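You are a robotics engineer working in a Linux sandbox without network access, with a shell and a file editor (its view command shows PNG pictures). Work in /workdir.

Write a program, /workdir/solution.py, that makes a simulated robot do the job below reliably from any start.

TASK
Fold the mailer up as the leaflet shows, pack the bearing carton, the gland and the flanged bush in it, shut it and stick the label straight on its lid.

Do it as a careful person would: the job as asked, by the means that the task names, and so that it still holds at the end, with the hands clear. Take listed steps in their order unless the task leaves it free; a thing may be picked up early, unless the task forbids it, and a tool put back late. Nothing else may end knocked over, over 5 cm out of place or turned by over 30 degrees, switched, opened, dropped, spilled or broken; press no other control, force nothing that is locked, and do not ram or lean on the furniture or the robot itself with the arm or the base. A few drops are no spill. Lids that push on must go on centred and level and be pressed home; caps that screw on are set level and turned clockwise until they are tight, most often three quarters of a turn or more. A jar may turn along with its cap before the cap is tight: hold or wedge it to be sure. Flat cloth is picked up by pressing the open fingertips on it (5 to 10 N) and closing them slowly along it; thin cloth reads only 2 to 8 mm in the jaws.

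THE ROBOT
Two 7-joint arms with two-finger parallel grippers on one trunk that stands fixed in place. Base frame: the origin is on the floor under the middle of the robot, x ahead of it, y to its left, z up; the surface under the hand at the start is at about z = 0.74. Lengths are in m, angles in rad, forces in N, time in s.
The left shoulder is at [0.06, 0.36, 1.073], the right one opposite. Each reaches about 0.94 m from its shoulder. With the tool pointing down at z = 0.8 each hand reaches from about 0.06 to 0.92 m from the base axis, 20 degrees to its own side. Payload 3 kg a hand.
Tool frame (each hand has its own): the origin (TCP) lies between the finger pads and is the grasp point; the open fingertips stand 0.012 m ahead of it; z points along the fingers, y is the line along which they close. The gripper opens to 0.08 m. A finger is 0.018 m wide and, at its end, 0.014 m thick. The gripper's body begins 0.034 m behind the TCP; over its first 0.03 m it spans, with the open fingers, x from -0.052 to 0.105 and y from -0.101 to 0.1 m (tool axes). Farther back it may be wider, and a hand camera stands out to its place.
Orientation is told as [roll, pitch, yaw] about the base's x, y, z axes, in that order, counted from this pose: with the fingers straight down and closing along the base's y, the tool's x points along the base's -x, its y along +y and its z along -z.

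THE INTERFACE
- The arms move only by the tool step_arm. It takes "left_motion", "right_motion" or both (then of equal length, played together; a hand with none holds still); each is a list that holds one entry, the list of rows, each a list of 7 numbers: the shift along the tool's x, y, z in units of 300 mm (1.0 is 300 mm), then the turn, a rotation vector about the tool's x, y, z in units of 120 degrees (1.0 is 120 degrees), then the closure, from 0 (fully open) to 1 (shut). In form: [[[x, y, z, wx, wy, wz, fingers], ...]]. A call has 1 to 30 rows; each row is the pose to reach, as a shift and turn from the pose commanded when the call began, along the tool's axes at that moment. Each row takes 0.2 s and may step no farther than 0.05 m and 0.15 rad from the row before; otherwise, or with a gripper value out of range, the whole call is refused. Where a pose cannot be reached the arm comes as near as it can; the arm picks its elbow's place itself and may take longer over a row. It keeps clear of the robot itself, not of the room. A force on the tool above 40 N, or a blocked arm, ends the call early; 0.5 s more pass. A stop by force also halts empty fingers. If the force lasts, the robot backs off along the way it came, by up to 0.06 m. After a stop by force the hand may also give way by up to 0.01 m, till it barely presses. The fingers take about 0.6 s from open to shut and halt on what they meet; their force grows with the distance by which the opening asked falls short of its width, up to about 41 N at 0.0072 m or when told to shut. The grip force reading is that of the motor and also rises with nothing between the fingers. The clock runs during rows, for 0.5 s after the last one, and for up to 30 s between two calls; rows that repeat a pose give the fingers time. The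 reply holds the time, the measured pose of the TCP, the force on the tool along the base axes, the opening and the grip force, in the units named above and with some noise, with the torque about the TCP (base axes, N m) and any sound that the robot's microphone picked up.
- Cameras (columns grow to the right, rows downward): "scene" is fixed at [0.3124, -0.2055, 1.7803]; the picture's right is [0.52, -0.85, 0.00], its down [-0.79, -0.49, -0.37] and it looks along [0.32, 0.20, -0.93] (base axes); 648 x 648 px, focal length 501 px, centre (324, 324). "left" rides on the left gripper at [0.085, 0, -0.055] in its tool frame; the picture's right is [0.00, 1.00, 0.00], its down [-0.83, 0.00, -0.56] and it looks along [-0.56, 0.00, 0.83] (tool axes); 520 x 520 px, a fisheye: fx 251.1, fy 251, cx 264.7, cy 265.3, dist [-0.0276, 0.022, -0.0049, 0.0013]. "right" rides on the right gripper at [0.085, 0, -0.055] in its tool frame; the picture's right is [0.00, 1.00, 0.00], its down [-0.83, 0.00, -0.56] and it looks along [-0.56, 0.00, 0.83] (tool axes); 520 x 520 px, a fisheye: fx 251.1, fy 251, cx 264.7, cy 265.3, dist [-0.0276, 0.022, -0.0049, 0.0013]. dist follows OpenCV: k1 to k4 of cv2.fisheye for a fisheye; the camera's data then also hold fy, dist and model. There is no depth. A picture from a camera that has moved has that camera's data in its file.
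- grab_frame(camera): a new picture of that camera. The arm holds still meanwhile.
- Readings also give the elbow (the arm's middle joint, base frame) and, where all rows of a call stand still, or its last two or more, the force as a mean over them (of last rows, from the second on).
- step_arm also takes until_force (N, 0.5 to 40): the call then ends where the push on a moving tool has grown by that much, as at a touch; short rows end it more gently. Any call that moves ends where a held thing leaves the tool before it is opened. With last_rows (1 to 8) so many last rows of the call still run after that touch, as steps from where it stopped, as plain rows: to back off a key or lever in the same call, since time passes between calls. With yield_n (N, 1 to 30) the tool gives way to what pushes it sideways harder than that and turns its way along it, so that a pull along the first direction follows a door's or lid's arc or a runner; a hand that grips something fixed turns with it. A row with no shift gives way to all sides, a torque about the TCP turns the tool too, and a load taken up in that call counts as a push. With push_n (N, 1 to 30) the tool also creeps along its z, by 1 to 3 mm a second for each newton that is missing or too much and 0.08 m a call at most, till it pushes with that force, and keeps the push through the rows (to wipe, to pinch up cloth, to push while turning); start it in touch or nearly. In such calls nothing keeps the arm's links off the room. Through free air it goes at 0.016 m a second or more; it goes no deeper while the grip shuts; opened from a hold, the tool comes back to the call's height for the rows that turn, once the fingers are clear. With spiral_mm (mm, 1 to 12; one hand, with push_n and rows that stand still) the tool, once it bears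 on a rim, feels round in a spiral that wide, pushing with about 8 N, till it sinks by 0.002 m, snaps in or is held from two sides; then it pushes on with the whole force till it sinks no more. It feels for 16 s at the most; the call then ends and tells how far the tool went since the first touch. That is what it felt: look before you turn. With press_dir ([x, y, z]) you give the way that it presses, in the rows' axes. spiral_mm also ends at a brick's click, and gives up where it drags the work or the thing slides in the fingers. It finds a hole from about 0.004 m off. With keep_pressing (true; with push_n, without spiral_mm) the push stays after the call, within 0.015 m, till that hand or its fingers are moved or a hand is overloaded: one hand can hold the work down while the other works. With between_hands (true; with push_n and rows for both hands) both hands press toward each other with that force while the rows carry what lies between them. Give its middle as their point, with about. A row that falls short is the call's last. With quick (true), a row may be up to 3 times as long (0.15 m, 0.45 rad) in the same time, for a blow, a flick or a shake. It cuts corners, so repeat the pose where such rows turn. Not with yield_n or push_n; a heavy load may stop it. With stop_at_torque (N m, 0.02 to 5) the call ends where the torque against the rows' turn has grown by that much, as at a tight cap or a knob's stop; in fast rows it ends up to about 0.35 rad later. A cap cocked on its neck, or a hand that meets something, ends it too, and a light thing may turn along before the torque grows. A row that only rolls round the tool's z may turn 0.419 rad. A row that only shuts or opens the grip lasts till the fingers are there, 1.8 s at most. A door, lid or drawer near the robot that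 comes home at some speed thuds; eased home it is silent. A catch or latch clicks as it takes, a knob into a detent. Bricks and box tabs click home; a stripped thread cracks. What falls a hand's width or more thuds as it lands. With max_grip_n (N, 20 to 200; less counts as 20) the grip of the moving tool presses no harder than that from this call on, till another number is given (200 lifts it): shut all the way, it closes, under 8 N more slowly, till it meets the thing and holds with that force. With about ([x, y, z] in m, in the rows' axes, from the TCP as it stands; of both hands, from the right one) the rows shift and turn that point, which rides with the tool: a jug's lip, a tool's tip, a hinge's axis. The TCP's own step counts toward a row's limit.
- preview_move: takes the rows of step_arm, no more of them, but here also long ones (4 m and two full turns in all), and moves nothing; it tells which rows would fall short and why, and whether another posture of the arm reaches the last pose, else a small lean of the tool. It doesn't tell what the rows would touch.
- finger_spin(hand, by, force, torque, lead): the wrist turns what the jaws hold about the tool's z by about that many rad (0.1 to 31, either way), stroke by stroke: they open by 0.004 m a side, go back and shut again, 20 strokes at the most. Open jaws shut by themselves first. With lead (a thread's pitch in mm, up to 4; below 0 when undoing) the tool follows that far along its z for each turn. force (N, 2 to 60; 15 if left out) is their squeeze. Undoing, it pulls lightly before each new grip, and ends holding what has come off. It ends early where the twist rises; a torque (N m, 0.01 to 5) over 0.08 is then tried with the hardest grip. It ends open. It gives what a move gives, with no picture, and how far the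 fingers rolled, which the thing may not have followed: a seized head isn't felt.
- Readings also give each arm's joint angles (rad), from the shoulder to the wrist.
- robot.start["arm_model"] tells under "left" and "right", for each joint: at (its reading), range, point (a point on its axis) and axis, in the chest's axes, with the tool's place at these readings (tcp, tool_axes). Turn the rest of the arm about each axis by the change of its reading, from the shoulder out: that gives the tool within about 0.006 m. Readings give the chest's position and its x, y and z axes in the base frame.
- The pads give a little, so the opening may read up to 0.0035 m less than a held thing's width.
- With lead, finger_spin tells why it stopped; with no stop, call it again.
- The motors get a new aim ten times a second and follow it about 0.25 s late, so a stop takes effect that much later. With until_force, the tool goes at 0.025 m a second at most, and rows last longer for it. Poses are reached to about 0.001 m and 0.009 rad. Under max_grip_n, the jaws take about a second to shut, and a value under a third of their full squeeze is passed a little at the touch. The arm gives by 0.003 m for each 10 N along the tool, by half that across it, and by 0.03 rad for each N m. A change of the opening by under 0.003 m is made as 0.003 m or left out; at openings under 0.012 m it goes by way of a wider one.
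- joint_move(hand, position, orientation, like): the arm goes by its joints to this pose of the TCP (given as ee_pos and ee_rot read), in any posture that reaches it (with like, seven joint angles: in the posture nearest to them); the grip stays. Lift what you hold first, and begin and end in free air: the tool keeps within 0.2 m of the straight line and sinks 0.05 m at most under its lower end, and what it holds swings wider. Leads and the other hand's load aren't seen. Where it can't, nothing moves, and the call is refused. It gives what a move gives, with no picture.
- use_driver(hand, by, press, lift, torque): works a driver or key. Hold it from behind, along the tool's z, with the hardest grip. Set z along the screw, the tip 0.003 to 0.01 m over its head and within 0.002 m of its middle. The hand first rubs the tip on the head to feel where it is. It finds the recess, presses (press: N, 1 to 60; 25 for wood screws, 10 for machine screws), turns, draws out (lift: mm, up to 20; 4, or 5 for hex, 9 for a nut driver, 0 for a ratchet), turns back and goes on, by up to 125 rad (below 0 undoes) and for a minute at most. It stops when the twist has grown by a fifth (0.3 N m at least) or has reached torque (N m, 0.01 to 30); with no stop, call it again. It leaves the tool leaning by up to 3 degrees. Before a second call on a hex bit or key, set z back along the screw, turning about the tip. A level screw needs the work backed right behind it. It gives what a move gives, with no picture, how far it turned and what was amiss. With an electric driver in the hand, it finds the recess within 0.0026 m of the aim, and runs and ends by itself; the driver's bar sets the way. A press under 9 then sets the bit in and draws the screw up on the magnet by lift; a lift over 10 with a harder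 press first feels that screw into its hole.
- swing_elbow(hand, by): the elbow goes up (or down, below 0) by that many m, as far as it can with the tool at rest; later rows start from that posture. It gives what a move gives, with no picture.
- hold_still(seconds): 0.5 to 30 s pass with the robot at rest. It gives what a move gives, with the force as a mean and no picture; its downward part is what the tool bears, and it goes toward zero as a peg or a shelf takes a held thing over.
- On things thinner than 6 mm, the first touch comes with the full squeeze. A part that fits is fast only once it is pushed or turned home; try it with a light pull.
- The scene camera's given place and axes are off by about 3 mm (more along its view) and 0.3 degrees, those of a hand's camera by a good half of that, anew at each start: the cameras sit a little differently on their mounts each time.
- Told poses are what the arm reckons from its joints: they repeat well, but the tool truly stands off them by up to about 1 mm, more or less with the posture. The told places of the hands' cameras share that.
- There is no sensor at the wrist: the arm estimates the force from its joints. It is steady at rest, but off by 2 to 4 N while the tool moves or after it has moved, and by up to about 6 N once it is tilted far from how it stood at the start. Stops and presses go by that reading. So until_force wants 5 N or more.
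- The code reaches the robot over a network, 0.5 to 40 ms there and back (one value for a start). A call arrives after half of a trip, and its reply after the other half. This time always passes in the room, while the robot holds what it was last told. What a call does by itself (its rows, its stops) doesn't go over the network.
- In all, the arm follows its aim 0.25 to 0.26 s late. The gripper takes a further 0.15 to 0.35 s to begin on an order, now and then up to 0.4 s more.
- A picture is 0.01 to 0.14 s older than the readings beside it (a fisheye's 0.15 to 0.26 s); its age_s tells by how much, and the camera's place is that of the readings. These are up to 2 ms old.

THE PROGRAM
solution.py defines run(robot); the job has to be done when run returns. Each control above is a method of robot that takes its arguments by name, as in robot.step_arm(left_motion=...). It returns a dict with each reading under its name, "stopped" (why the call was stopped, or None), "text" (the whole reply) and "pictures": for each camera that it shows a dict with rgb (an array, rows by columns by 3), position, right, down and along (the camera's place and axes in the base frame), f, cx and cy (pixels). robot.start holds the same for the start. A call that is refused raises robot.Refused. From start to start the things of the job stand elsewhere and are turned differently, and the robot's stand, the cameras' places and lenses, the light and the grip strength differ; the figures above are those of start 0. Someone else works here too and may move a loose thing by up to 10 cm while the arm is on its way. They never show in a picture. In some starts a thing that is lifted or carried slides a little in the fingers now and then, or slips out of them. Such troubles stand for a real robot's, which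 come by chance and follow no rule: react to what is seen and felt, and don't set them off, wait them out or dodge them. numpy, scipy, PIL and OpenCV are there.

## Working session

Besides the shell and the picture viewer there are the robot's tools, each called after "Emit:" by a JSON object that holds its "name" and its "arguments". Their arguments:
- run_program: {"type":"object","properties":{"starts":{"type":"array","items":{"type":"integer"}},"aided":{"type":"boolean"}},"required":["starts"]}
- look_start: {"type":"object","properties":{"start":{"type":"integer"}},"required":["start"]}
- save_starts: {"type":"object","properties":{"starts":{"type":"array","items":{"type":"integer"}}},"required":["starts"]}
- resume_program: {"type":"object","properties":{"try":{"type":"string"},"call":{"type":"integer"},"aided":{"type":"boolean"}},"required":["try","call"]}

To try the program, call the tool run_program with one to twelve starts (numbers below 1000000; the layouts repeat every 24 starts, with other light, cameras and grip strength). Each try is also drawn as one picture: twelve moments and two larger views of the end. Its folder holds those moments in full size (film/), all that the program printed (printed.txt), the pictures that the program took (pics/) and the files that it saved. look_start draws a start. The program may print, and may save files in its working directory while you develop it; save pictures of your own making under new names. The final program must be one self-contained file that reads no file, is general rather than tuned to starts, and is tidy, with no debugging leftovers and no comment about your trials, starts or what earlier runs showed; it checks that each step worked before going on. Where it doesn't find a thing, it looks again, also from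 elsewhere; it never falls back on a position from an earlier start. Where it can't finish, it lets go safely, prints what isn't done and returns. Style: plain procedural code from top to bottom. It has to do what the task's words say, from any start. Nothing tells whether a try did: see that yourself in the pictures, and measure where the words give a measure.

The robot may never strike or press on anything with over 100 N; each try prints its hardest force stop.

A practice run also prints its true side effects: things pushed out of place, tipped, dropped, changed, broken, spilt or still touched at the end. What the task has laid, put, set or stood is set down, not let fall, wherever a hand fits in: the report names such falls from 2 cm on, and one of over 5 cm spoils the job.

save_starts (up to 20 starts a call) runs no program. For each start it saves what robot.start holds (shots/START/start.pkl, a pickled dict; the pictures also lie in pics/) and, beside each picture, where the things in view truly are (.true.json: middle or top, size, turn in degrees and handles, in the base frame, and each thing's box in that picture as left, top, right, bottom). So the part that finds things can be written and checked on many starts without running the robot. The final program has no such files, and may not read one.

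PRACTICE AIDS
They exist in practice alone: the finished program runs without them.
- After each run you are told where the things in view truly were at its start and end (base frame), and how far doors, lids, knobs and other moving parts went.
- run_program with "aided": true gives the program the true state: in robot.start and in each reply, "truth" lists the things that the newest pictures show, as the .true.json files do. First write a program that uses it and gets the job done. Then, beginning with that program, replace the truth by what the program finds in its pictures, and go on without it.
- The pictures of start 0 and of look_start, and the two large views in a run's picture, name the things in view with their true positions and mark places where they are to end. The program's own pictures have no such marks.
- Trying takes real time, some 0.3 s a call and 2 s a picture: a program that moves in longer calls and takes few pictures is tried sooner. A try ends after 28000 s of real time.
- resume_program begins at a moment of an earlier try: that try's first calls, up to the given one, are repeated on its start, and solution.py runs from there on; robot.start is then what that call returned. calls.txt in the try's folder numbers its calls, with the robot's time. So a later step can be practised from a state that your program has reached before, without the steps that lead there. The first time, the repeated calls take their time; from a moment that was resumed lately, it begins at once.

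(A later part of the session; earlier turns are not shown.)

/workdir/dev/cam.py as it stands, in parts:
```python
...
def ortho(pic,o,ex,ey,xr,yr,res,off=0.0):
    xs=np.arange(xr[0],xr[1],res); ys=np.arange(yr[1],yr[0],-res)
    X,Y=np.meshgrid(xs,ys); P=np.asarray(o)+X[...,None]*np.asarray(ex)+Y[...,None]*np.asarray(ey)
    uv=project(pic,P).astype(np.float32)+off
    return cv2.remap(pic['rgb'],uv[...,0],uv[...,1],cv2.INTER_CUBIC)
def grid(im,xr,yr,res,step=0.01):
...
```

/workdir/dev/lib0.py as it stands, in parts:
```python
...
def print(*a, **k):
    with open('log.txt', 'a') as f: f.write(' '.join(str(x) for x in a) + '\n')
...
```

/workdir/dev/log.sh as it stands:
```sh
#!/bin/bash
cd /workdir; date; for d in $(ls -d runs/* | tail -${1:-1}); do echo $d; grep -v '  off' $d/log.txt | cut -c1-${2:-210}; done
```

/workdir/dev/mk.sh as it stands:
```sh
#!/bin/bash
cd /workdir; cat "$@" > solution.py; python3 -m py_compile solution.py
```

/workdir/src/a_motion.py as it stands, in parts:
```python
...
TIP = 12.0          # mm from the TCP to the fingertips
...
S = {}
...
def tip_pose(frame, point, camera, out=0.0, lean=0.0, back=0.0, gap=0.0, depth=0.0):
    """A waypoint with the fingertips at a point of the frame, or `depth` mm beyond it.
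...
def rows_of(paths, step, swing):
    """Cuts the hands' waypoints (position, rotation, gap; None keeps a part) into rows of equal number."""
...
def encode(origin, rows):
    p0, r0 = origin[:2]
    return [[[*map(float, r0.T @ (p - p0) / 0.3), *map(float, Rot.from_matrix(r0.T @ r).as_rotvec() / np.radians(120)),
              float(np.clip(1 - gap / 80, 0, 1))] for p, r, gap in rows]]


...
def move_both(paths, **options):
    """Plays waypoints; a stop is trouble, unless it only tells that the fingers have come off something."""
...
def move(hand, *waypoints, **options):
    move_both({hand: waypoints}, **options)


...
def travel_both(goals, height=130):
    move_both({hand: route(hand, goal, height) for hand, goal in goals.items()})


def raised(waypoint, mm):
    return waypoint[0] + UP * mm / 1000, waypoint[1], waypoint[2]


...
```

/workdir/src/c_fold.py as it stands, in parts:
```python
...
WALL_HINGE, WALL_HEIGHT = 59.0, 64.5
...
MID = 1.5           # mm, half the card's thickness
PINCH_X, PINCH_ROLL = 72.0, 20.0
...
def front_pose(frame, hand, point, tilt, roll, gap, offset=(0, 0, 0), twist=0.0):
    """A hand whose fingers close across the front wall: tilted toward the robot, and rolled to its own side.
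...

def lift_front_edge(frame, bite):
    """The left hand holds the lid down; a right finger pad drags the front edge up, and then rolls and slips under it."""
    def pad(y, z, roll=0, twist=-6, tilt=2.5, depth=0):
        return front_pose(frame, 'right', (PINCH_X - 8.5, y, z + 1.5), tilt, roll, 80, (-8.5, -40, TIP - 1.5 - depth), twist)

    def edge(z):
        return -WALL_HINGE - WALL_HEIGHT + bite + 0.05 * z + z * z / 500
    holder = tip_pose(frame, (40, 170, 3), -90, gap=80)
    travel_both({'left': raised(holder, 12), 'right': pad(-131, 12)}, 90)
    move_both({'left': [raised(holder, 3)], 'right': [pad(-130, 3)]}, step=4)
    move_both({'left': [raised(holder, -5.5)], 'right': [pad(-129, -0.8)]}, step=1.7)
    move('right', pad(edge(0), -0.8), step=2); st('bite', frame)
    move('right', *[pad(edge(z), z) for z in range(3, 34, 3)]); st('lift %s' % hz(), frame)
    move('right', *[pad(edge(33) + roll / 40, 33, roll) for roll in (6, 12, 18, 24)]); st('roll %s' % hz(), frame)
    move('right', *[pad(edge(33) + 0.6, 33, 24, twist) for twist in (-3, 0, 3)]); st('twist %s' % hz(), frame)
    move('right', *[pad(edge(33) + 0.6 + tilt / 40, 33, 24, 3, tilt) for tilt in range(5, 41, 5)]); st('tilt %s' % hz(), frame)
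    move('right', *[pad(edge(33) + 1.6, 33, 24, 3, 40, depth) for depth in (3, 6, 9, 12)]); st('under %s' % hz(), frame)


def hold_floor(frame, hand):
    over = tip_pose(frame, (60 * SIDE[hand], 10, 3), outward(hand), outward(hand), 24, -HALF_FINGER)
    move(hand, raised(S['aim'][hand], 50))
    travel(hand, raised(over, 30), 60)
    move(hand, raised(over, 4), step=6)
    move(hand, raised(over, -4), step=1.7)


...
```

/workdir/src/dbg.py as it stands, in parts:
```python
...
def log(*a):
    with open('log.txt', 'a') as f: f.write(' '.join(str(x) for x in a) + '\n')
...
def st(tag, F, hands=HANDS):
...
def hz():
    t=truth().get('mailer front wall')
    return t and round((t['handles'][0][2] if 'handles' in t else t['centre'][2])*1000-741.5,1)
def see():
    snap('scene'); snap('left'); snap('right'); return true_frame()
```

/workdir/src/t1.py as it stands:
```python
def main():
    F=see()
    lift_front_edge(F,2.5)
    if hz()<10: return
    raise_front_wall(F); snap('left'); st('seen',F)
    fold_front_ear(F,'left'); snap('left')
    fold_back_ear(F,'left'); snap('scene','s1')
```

```bash
cd /workdir; python3 - <<'E'
s=open('/workdir/src/c_fold.py').read()
a=s.index("def lift_front_edge"); b=s.index("def hold_floor")
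s=s[:a]+'''def lift_front_edge(frame, bite):
    """The left hand holds the lid down. One corner of a right finger pad drags the front edge up, and the other corner slips under it."""
    def pad(push, z, roll=0, twist=6, tilt=2.5, depth=0):
        point = (PINCH_X, -WALL_HINGE - WALL_HEIGHT + push, z + MID)
        return front_pose(frame, 'right', point, tilt, -roll, 80, (8.5, -40, TIP - MID - depth), twist)
    holder = tip_pose(frame, (40, 170, 3), -90, gap=80)
    travel_both({'left': raised(holder, 12), 'right': pad(-8, 12)}, 90)
    move_both({'left': [raised(holder, 3)], 'right': [pad(-7, 3)]}, step=4)
    move_both({'left': [raised(holder, -5.5)], 'right': [pad(-6, -0.6)]}, step=1.7)
    move('right', pad(bite, -0.6), step=2); st('bite', frame)
    rolling = [pad(bite + 0.4 * k, 2.8 * k, 7.8 * k) for k in (1, 2, 3)] + [pad(bite + 1.3, 9.5, 23.4, 1), pad(bite + 1.3, 11, 23.4, -4)]
    tilting = [pad(bite + 1.3 + 0.6 * k, 11 + 3.6 * k, 23.4, -4, 2.5 + 7.5 * k) for k in range(1, 6)]
    slipping = [pad(bite + 4.3, 29, 23.4 - 6 * k, k - 4, 40, 4 * k) for k in range(1, 5)]
    if DEBUG:
        move('right', *rolling); st('rolled %s' % hz(), frame)
        move('right', *tilting); st('tilted %s' % hz(), frame)
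        move('right', *slipping); st('under %s' % hz(), frame)
        return
    move('right', *rolling, *tilting, *slipping); st('under %s' % hz(), frame)


'''+s[b:]
open('/workdir/src/c_fold.py','w').write(s)
E
sed -i '1i DEBUG=1' src/t1.py
dev/mk.sh src/a_motion.py src/b_carry.py src/c_fold.py src/dbg.py src/t1.py
```

```text
(no output)
```

Emit:
{"name": "resume_program", "arguments": {"try": "048_start4", "call": 32, "aided": true}}

```text
start 4: the program ran to its end; ended at 70 s after 12 calls; force stops 0; side effects: sp box lid is still touched; sp box right dust is still touched; picture: runs/052_start4/film.png
truly, at the start (base frame, m): mailer middle [0.451, -0.084, 0.741], turned -91.0 degrees; bearing carton middle [0.571, 0.138, 0.748], turned 106.0 degrees; mailer inside top [0.455, -0.084, 0.743], turned -91.0 degrees; gland middle [0.397, 0.25, 0.748], turned 152.0 degrees; flanged bush middle [0.311, 0.153, 0.749], turned 173.0 degrees; label middle [0.534, -0.365, 0.815], turned -95.0 degrees; mailer right inner wall middle [0.447, -0.286, 0.741], turned to 0.0 degrees (shut 90.0, open 0.0); mailer right wall top middle [0.447, -0.25, 0.741], turned to 0.0 degrees (shut 90.0, open 0.0); label feeder middle [0.576, -0.369, 0.777], turned -95.0 degrees; mailer right outer wall middle [0.448, -0.215, 0.741], turned to -0.0 degrees (shut 90.0, open 0.0); mailer right back ear middle [0.539, -0.207, 0.741], turned to 0.0 degrees (shut 90.0, open 0.0); mailer left lid wing middle [0.636, 0.023, 0.741], turned to 0.0 degrees (shut 90.0, open 0.0); mailer left back ear middle [0.544, 0.036, 0.741], turned to 0.0 degrees (shut 90.0, open 0.0); mailer left inner wall middle [0.456, 0.118, 0.741], turned to 0.0 degrees (shut 90.0,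 open 0.0); mailer right front ear middle [0.358, -0.203, 0.741], turned to -0.0 degrees (shut 90.0, open 0.0); mailer left wall top middle [0.455, 0.083, 0.741], turned to 0.0 degrees (shut 90.0, open 0.0)
truly, at the end (base frame, m): mailer middle [0.456, 0.068, 0.742], turned -89.0 degrees; bearing carton middle [0.61, 0.299, 0.748], turned 106.0 degrees; mailer inside top [0.46, 0.068, 0.743], turned -89.0 degrees; gland middle [0.409, 0.42, 0.748], turned 152.0 degrees; flanged bush middle [0.529, 0.38, 0.749], turned 173.0 degrees; label middle [0.534, -0.365, 0.815], turned -95.0 degrees; mailer lid middle [0.638, 0.071, 0.741], turned to 0.1 degrees (shut 90.0, open 0.0); mailer right lid wing middle [0.64, -0.04, 0.742], turned to 0.0 degrees (shut 90.0, open 0.0); mailer front wall middle [0.365, 0.066, 0.742], turned to 1.1 degrees (shut 90.0, open 0.0); mailer right front ear middle [0.368, -0.055, 0.742], turned to 0.1 degrees (shut 90.0, open 0.0); mailer back wall middle [0.548, 0.069, 0.742], turned to -0.2 degrees (shut 90.0, open 0.0); mailer right back ear middle [0.549, -0.052, 0.742], turned to 0.0 degrees (shut 90.0, open 0.0); mailer tuck flap middle [0.724, 0.073, 0.742], turned to 0.0 degrees (shut 90.0, open 0.0); mailer right outer wall middle [0.459, -0.063, 0.742], turned to 0.0 degrees (shut 90.0, open 0.0); mailer right wall top middle [0.459, -0.099, 0.742], turned to 0.0 degrees (shut 90.0, open 0.0); mailer left lid wing middle [0.636, 0.182, 0.742], turned to 0.0 degrees (shut 90.0, open 0.0)
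truly, parts that move: mailer right inner wall turns from 90 (shut) to 0 (open) degrees: 0 at the start, 0 to 0 on the way, 0 at the end; mailer right wall top turns from 90 (shut) to 0 (open) degrees: 0 at the start, 0 to 0 on the way, 0 at the end; mailer right outer wall turns from 90 (shut) to 0 (open) degrees: -0 at the start, -0 to -0 on the way, 0 at the end; mailer right back ear turns from 90 (shut) to 0 (open) degrees: 0 at the start, 0 to 0 on the way, 0 at the end; mailer left lid wing turns from 90 (shut) to 0 (open) degrees: 0 at the start, 0 to 0 on the way, 0 at the end; mailer left back ear turns from 90 (shut) to 0 (open) degrees: 0 at the start, 0 to 0.2 on the way, 0.2 at the end; mailer left inner wall turns from 90 (shut) to 0 (open) degrees: 0 at the start, 0 to 0 on the way, 0 at the end; mailer right front ear turns from 90 (shut) to 0 (open) degrees: -0 at the start, -0 to 0.1 on the way, 0.1 at the end
```

```bash
cd /workdir; dev/log.sh 1 300
```

```text
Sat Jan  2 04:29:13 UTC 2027
runs/052_start4
bite t66 L(41.3 171.3 14.7) F(-1 -2 10) g80.0 R(58.3 -84.2 13.9) F(2 -6 4) g80.0 M(0.4 1.1 -0.0) 
rolled 2.5 t67 L(41.1 172.8 14.9) F(-1 3 9) g80.0 R(61.7 -80.7 20.3) F(0 -6 -1) g80.0 M(1.2 3.2 0.3) tilt1 
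tilted 0.5 t69 L(40.8 172.5 14.9) F(-3 2 9) g80.0 R(61.0 -88.4 61.9) F(1 2 -4) g79.8 M(1.4 6.6 0.6) 
under 0.5 t70 L(40.8 172.3 14.8) F(-3 1 9) g80.0 R(62.2 -82.1 52.8) F(1 2 1) g79.8 M(1.4 6.6 0.6) 
```

```bash
cd /workdir; cat > src/t2.py <<'E'
def lift2(frame, bite, press):
    def pad(push, z, tilt=2.5, depth=0):
        point = (PINCH_X-7, -WALL_HINGE - WALL_HEIGHT + push, z)
        return front_pose(frame, 'right', point, tilt, 0, 80, (0, -40, TIP - depth))
    holder = tip_pose(frame, (40, 170, 3), -90, gap=80)
    travel_both({'left': raised(holder, 12), 'right': pad(-8, 12)}, 90)
    move_both({'left': [raised(holder, 3)], 'right': [pad(-7, 3)]}, step=4)
    move_both({'left': [raised(holder, -5.5)], 'right': [pad(-6, -0.6)]}, step=1.7)
    move('right', pad(bite, -0.6), step=2); st('bite', frame)
    move('right', pad(bite, -press), step=2); st('pressed', frame)
    move('right', pad(bite+0.3,0), *[pad(bite + 0.7 * k, 5.5 * k, 2.5 + 7.5 * k) for k in range(1, 6)], *[pad(bite + 3.5, 27.5, 40, 4 * k) for k in range(1, 5)]); st('under %s' % hz(), frame)
def pv(x,z,tilt):
    F=(x,0.0,-90); goal=front_pose(F,'right',(0,0,z),tilt,0,80,(0,-40,TIP))
    rows=rows_of({'right':[raised(goal,60),goal]},2000,360)['right']
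    r=S['robot'].preview_move(right_motion=encode(S['aim']['right'],rows)); log(x,z,tilt,r['text'][:260].replace('\n',' '))
def main():
    F=see()
    lift2(F,2.5,8)
    move('right',raised(S['aim']['right'],60))
    for x,z,t in ((0.22,-8,2.5),(0.2,-8,2.5),(0.19,-8,2.5),(0.18,-8,2.5),(0.19,-3,2.5),(0.22,10,20),(0.22,25,30),(0.19,25,20)): pv(x,z,t)
E
dev/mk.sh src/a_motion.py src/b_carry.py src/c_fold.py src/dbg.py src/t2.py
```

```text
(no output)
```

Emit:
{"name": "resume_program", "arguments": {"try": "048_start4", "call": 32, "aided": true}}

```text
start 4: the program ran to its end; ended at 70 s after 20 calls; force stops 0; side effects: sp box lid is still touched; sp box right dust is still touched; picture: runs/053_start4/film.png
truly, at the start (base frame, m): mailer middle [0.451, -0.084, 0.741], turned -91.0 degrees; bearing carton middle [0.571, 0.138, 0.748], turned 106.0 degrees; mailer inside top [0.455, -0.084, 0.743], turned -91.0 degrees; gland middle [0.397, 0.25, 0.748], turned 152.0 degrees; flanged bush middle [0.311, 0.153, 0.749], turned 173.0 degrees; label middle [0.534, -0.365, 0.815], turned -95.0 degrees; mailer right inner wall middle [0.447, -0.286, 0.741], turned to 0.0 degrees (shut 90.0, open 0.0); mailer right wall top middle [0.447, -0.25, 0.741], turned to 0.0 degrees (shut 90.0, open 0.0); label feeder middle [0.576, -0.369, 0.777], turned -95.0 degrees; mailer right outer wall middle [0.448, -0.215, 0.741], turned to -0.0 degrees (shut 90.0, open 0.0); mailer right back ear middle [0.539, -0.207, 0.741], turned to 0.0 degrees (shut 90.0, open 0.0); mailer left lid wing middle [0.636, 0.023, 0.741], turned to 0.0 degrees (shut 90.0, open 0.0); mailer left back ear middle [0.544, 0.036, 0.741], turned to 0.0 degrees (shut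 90.0, open 0.0); mailer left inner wall middle [0.456, 0.118, 0.741], turned to 0.0 degrees (shut 90.0, open 0.0); mailer right front ear middle [0.358, -0.203, 0.741], turned to -0.0 degrees (shut 90.0, open 0.0); mailer left wall top middle [0.455, 0.083, 0.741], turned to 0.0 degrees (shut 90.0, open 0.0)
truly, at the end (base frame, m): mailer middle [0.452, 0.068, 0.742], turned -89.0 degrees; bearing carton middle [0.61, 0.299, 0.748], turned 106.0 degrees; mailer inside top [0.456, 0.068, 0.743], turned -89.0 degrees; gland middle [0.409, 0.42, 0.748], turned 152.0 degrees; flanged bush middle [0.529, 0.38, 0.749], turned 173.0 degrees; label middle [0.534, -0.365, 0.815], turned -95.0 degrees; mailer lid middle [0.634, 0.07, 0.741], turned to 0.1 degrees (shut 90.0, open 0.0); mailer right lid wing middle [0.635, -0.041, 0.742], turned to 0.0 degrees (shut 90.0, open 0.0); mailer back wall middle [0.544, 0.069, 0.742], turned to -0.1 degrees (shut 90.0, open 0.0); mailer tuck flap middle [0.72, 0.071, 0.741], turned to 0.0 degrees (shut 90.0, open 0.0); mailer right back ear middle [0.543, -0.052, 0.742], turned to 0.0 degrees (shut 90.0, open 0.0); mailer right front ear middle [0.363, -0.054, 0.742], turned to 0.1 degrees (shut 90.0, open 0.0); mailer front wall middle [0.361, 0.068, 0.742], turned to 0.1 degrees (shut 90.0, open 0.0); mailer left lid wing middle [0.633, 0.181, 0.742], turned to 0.0 degrees (shut 90.0, open 0.0); mailer right outer wall middle [0.453, -0.063, 0.742], turned to 0.0 degrees (shut 90.0, open 0.0); mailer right wall top middle [0.454, -0.098, 0.742], turned to 0.0 degrees (shut 90.0, open 0.0)
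truly, parts that move: mailer right inner wall turns from 90 (shut) to 0 (open) degrees: 0 at the start, 0 to 0 on the way, 0 at the end; mailer right wall top turns from 90 (shut) to 0 (open) degrees: 0 at the start, 0 to 0 on the way, 0 at the end; mailer right outer wall turns from 90 (shut) to 0 (open) degrees: -0 at the start, -0 to -0 on the way, 0 at the end; mailer right back ear turns from 90 (shut) to 0 (open) degrees: 0 at the start, 0 to 0 on the way, 0 at the end; mailer left lid wing turns from 90 (shut) to 0 (open) degrees: 0 at the start, 0 to 0 on the way, 0 at the end; mailer left back ear turns from 90 (shut) to 0 (open) degrees: 0 at the start, 0 to 0.2 on the way, 0.2 at the end; mailer left inner wall turns from 90 (shut) to 0 (open) degrees: 0 at the start, 0 to 0 on the way, 0 at the end; mailer right front ear turns from 90 (shut) to 0 (open) degrees: -0 at the start, -0 to 0.1 on the way, 0.1 at the end
```

```bash
cd /workdir; dev/log.sh 1 300
```

```text
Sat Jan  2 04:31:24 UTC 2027
runs/053_start4
bite t65 L(41.2 171.3 14.6) F(-2 -0 11) g79.8 R(64.1 -83.0 14.0) F(1 -3 2) g80.0 M(0.1 1.1 -0.0) 
pressed t66 L(41.2 171.5 14.6) F(-2 0 10) g79.8 R(63.8 -82.9 13.4) F(5 -7 20) g80.0 M(0.2 1.3 -0.0) 
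under 0.5 t69 L(41.1 172.5 14.9) F(-1 1 10) g80.0 R(64.8 -83.8 50.9) F(-0 0 2) g80.0 M(0.6 2.5 0.1) 
0.22 -8 2.5 every row is in reach
0.2 -8 2.5 every row is in reach
0.19 -8 2.5 every row is in reach
0.18 -8 2.5 every row is in reach
0.19 -3 2.5 every row is in reach
0.22 10 20 every row is in reach
0.22 25 30 every row is in reach
0.19 25 20 every row is in reach
```

```bash
cd /workdir; python3 - <<'E'
import sys,pickle,numpy as np,cv2
sys.path.insert(0,'/workdir/dev')
from cam import *
from PIL import Image
pic,last=pickle.load(open('runs/048_start4/s1.pkl','rb'))
im=ortho(pic,[0,0,0.74],[0,-1,0],[1,0,0],(-0.6,0.55),(0.1,0.85),0.001)
Image.fromarray(grid(im,(-0.6,0.55),(0.1,0.85),0.001)).save('dev/a.png'); print(pic['position'])
E
```

```text
[ 0.3309 -0.0762  1.7971]
```

View /workdir/dev/a.png

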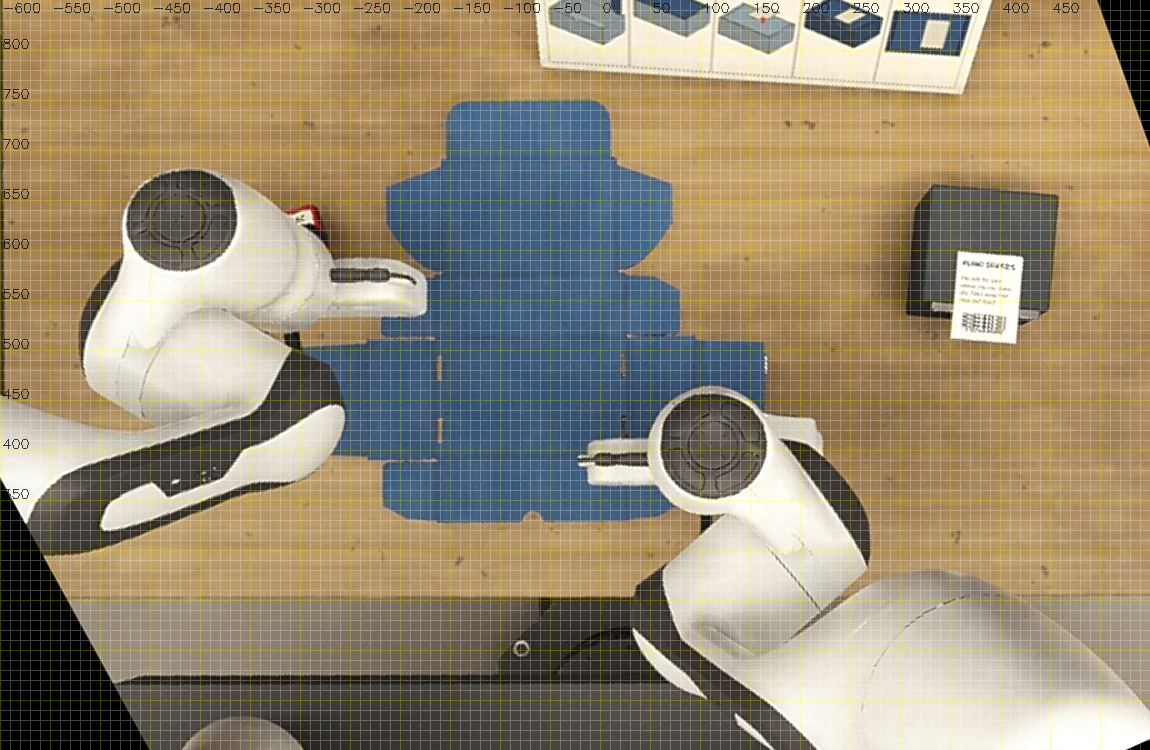

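```bash
cd /workdir; ls; ls src dev; cat src/a_motion.py
```

```text
__pycache__
dev
pics
runs
shots
solution.py
src
start0
dev:
a.png
cam.py
e1.py
e10.py
e11.py
e12.py
e13.py
e14.py
e15.py
e2.py
e3.py
e4.py
e5.py
e6.py
e7.py
e8.py
e9.py
h1.py
kin.py
layouts.pkl
lib0.py
log.sh
m.png
m2.png
mk.sh
montage.py
old_b_fold.py

src:
a_motion.py
b_carry.py
c_fold.py
dbg.py
t1.py
t2.py
import numpy as np
import cv2
from scipy.spatial.transform import Rotation as Rot

HANDS = ('left', 'right')
SIDE = {'left': -1, 'right': 1}
OTHER = {'left': 'right', 'right': 'left'}
TABLE = 0.74
UP = np.array([0.0, 0.0, 1.0])
DOWN_POSE = np.diag([-1.0, 1.0, -1.0])
TIP = 12.0          # mm from the TCP to the fingertips
HALF_FINGER = 8.8   # mm, half a finger's width
THICK_FINGER = 14.0
S = {}


class Trouble(Exception):
    """A step that did not work."""


# ---------------------------------------------------------------- geometry

def sin(a):
    return np.sin(np.radians(a))


def cos(a):
    return np.cos(np.radians(a))


def wrap(a, period=360.0):
    return (a + period / 2) % period - period / 2


def turn(axis, degrees):
    return Rot.from_rotvec(np.asarray(axis, float) * np.radians(degrees)).as_matrix()


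def heading(a):
    return np.array([cos(a), sin(a), 0.0])


def place(frame, point):
    """Base position of a point (mm) of a frame (x, y, yaw) that lies on the table."""
    return np.array([frame[0], frame[1], TABLE]) + np.asarray(point, float) @ turn(UP, frame[2]).T / 1000


def local(frame, position):
    return (np.asarray(position, float) - [frame[0], frame[1], TABLE]) @ turn(UP, frame[2]) * 1000


def tip_pose(frame, point, camera, out=0.0, lean=0.0, back=0.0, gap=0.0, depth=0.0):
    """A waypoint with the fingertips at a point of the frame, or `depth` mm beyond it.

    The hand's camera is on the side of the heading `camera`. The hand leans toward the heading `out`,
    and its axis lies `back` mm that way from the point.
    """
    way = heading(frame[2] + out)
    tilt = turn(np.cross(UP, way), lean)
    rotation = tilt @ turn(UP, frame[2] + camera + 180) @ DOWN_POSE
    return place(frame, point) + tilt @ (UP * (TIP - depth) + way * back) / 1000, rotation, gap


# ---------------------------------------------------------------- moving

def note(reply):
    S['last'] = {**S['last'], **{k: v for k, v in reply.items() if k != 'pictures'}}
    return reply


def measured(hand):
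    last = S['last']
    return np.array(last[hand + '_ee_pos']), Rot.from_euler('xyz', last[hand + '_ee_rot']).as_matrix() @ DOWN_POSE


def force(hand):
    return np.array(S['last'][hand + '_wrist_force'])


def opening(hand):
    return S['last'][hand + '_finger_gap'] * 1000


def adopt(hand):
    S['aim'][hand] = (*measured(hand), S['aim'][hand][2])


def begin(robot):
    S.update(robot=robot, last=dict(robot.start), aim={})
    for hand in HANDS:
        S['aim'][hand] = (*measured(hand), min(80.0, opening(hand)))


def rows_of(paths, step, swing):
    """Cuts the hands' waypoints (position, rotation, gap; None keeps a part) into rows of equal number."""
    now = {hand: S['aim'][hand] for hand in paths}
    rows = {hand: [] for hand in paths}
    for waypoints in zip(*paths.values()):
        goal = {hand: tuple(old if new is None else new for old, new in zip(now[hand], waypoint))
                for hand, waypoint in zip(paths, waypoints)}
        spin = {hand: Rot.from_matrix(now[hand][1].T @ goal[hand][1]).as_rotvec() for hand in paths}
        count = max(max(np.linalg.norm(goal[hand][0] - now[hand][0]) * 1000 / step,
                        np.degrees(np.linalg.norm(spin[hand])) / swing) for hand in paths)
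        count = max(1, int(np.ceil(count - 1e-6)))
        for hand in paths:
            (p0, r0, g0), (p1, _, g1) = now[hand], goal[hand]
            for t in np.arange(1, count + 1) / count:
                rows[hand].append((p0 + t * (p1 - p0), r0 @ Rot.from_rotvec(spin[hand] * t).as_matrix(), g0 + t * (g1 - g0)))
        now = goal
    return rows


def encode(origin, rows):
    p0, r0 = origin[:2]
    return [[[*map(float, r0.T @ (p - p0) / 0.3), *map(float, Rot.from_matrix(r0.T @ r).as_rotvec() / np.radians(120)),
              float(np.clip(1 - gap / 80, 0, 1))] for p, r, gap in rows]]


def play(paths, step=45.0, swing=8.0, **options):
    """Moves the hands through their waypoints, at most `step` mm and `swing` degrees a row. Returns why it stopped, or None."""
    rows = rows_of(paths, step, swing)
    done, total = 0, len(rows[next(iter(paths))])
    while done < total:
        end = done + 1
        while end < min(total, done + 30) and all(
                np.abs(np.array(encode(S['aim'][hand], rows[hand][end:end + 1]))[0, 0, :6]).max() < 0.98 for hand in paths):
            end += 1
        motions = {hand + '_motion': encode(S['aim'][hand], rows[hand][done:end]) for hand in paths}
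        reply = note(S['robot'].step_arm(**motions, **options))
        for hand in paths:
            S['aim'][hand] = rows[hand][end - 1]
        stop = reply['stopped'] or ('out of reach' if 'out of reach' in reply['text'] else None)
        if stop or 'push_n' in options:
            for hand in HANDS if stop and 'limit' in stop else paths:
                adopt(hand)
        if stop:
            report(stop, reply, options)
            return stop
        done = end
    return None


def move_both(paths, **options):
    """Plays waypoints; a stop is trouble, unless it only tells that the fingers have come off something."""
    stop = play(paths, **options)
    if stop and 'left the tool' in stop:
        stop = play({hand: waypoints[-1:] for hand, waypoints in paths.items()}, **options)
    if stop:
        raise Trouble('a move was stopped: %s' % stop)


def move(hand, *waypoints, **options):
    move_both({hand: waypoints}, **options)


def grip(hand, gap, rows=2, **options):
    move(hand, *[(None, None, gap)] * rows, **options)


def let_go(hand, gap):
    grip(hand, gap, 4)


def yaw_of(hand, position, rotation):
    """The hand's yaw (degrees), counted within what its last joint allows at that position."""
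    tilt = np.cross(-rotation[:, 2], UP)
    size = np.linalg.norm(tilt)
    upright = turn(tilt / size, np.degrees(np.arctan2(size, -rotation[2, 2]))) @ rotation if size > 1e-6 else rotation
    middle = yaw_middle(hand, position)
    return middle + wrap(np.degrees(np.arctan2(-upright[1, 0], -upright[0, 0])) - middle)


def from_shoulder(hand, position):
    """Level distance (m) and heading of a position from the hand's shoulder."""
    dx, dy = position[0] - 0.06, position[1] + 0.36 * SIDE[hand]
    return np.hypot(dx, dy), np.degrees(np.arctan2(dy, dx))


def yaw_middle(hand, position):
    return from_shoulder(hand, position)[1] + 45 * SIDE[hand]


def route(hand, goal, height):
    """Waypoints to a goal through free air: up to a height (mm, of the TCP), across, and down."""
    p0, r0, g0 = S['aim'][hand]
    p1, r1, g1 = goal
    z = TABLE + height / 1000
    y0, y1 = yaw_of(hand, p0, r0), yaw_of(hand, p1, r1)
    lean0, lean1 = (Rot.from_matrix(r @ (turn(UP, y) @ DOWN_POSE).T).as_rotvec() for r, y in ((r0, y0), (r1, y1)))
    a, b = (np.array([p[0], p[1], max(p[2], z)]) for p in (p0, p1))
    nearest = min(0.34, from_shoulder(hand, a)[0], from_shoulder(hand, b)[0])
    across = []
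    for t in (1 / 3, 2 / 3, 1):
        reach, azimuth = from_shoulder(hand, a + t * (b - a))
        across.append((a + t * (b - a) + heading(azimuth) * max(0, nearest - reach),
                       Rot.from_rotvec(lean0 + t * (lean1 - lean0)).as_matrix() @ turn(UP, y0 + t * (y1 - y0)) @ DOWN_POSE, g1))
    return [(a, r0, g0)] + across + [goal]


def travel(hand, goal, height=130):
    move(hand, *route(hand, goal, height))


def travel_both(goals, height=130):
    move_both({hand: route(hand, goal, height) for hand, goal in goals.items()})


def raised(waypoint, mm):
    return waypoint[0] + UP * mm / 1000, waypoint[1], waypoint[2]


def press_down(hand, newtons, rows=6, keep=True):
    """Presses straight down with the fingertips, and keeps pressing."""
    down = [float(v) for v in S['aim'][hand][1].T @ -UP]
    move(hand, *[(None, None, None)] * rows, push_n=newtons, press_dir=down, keep_pressing=keep)


def release_press(hand, mm=30):
    adopt(hand)
    move(hand, raised(S['aim'][hand], mm))
```

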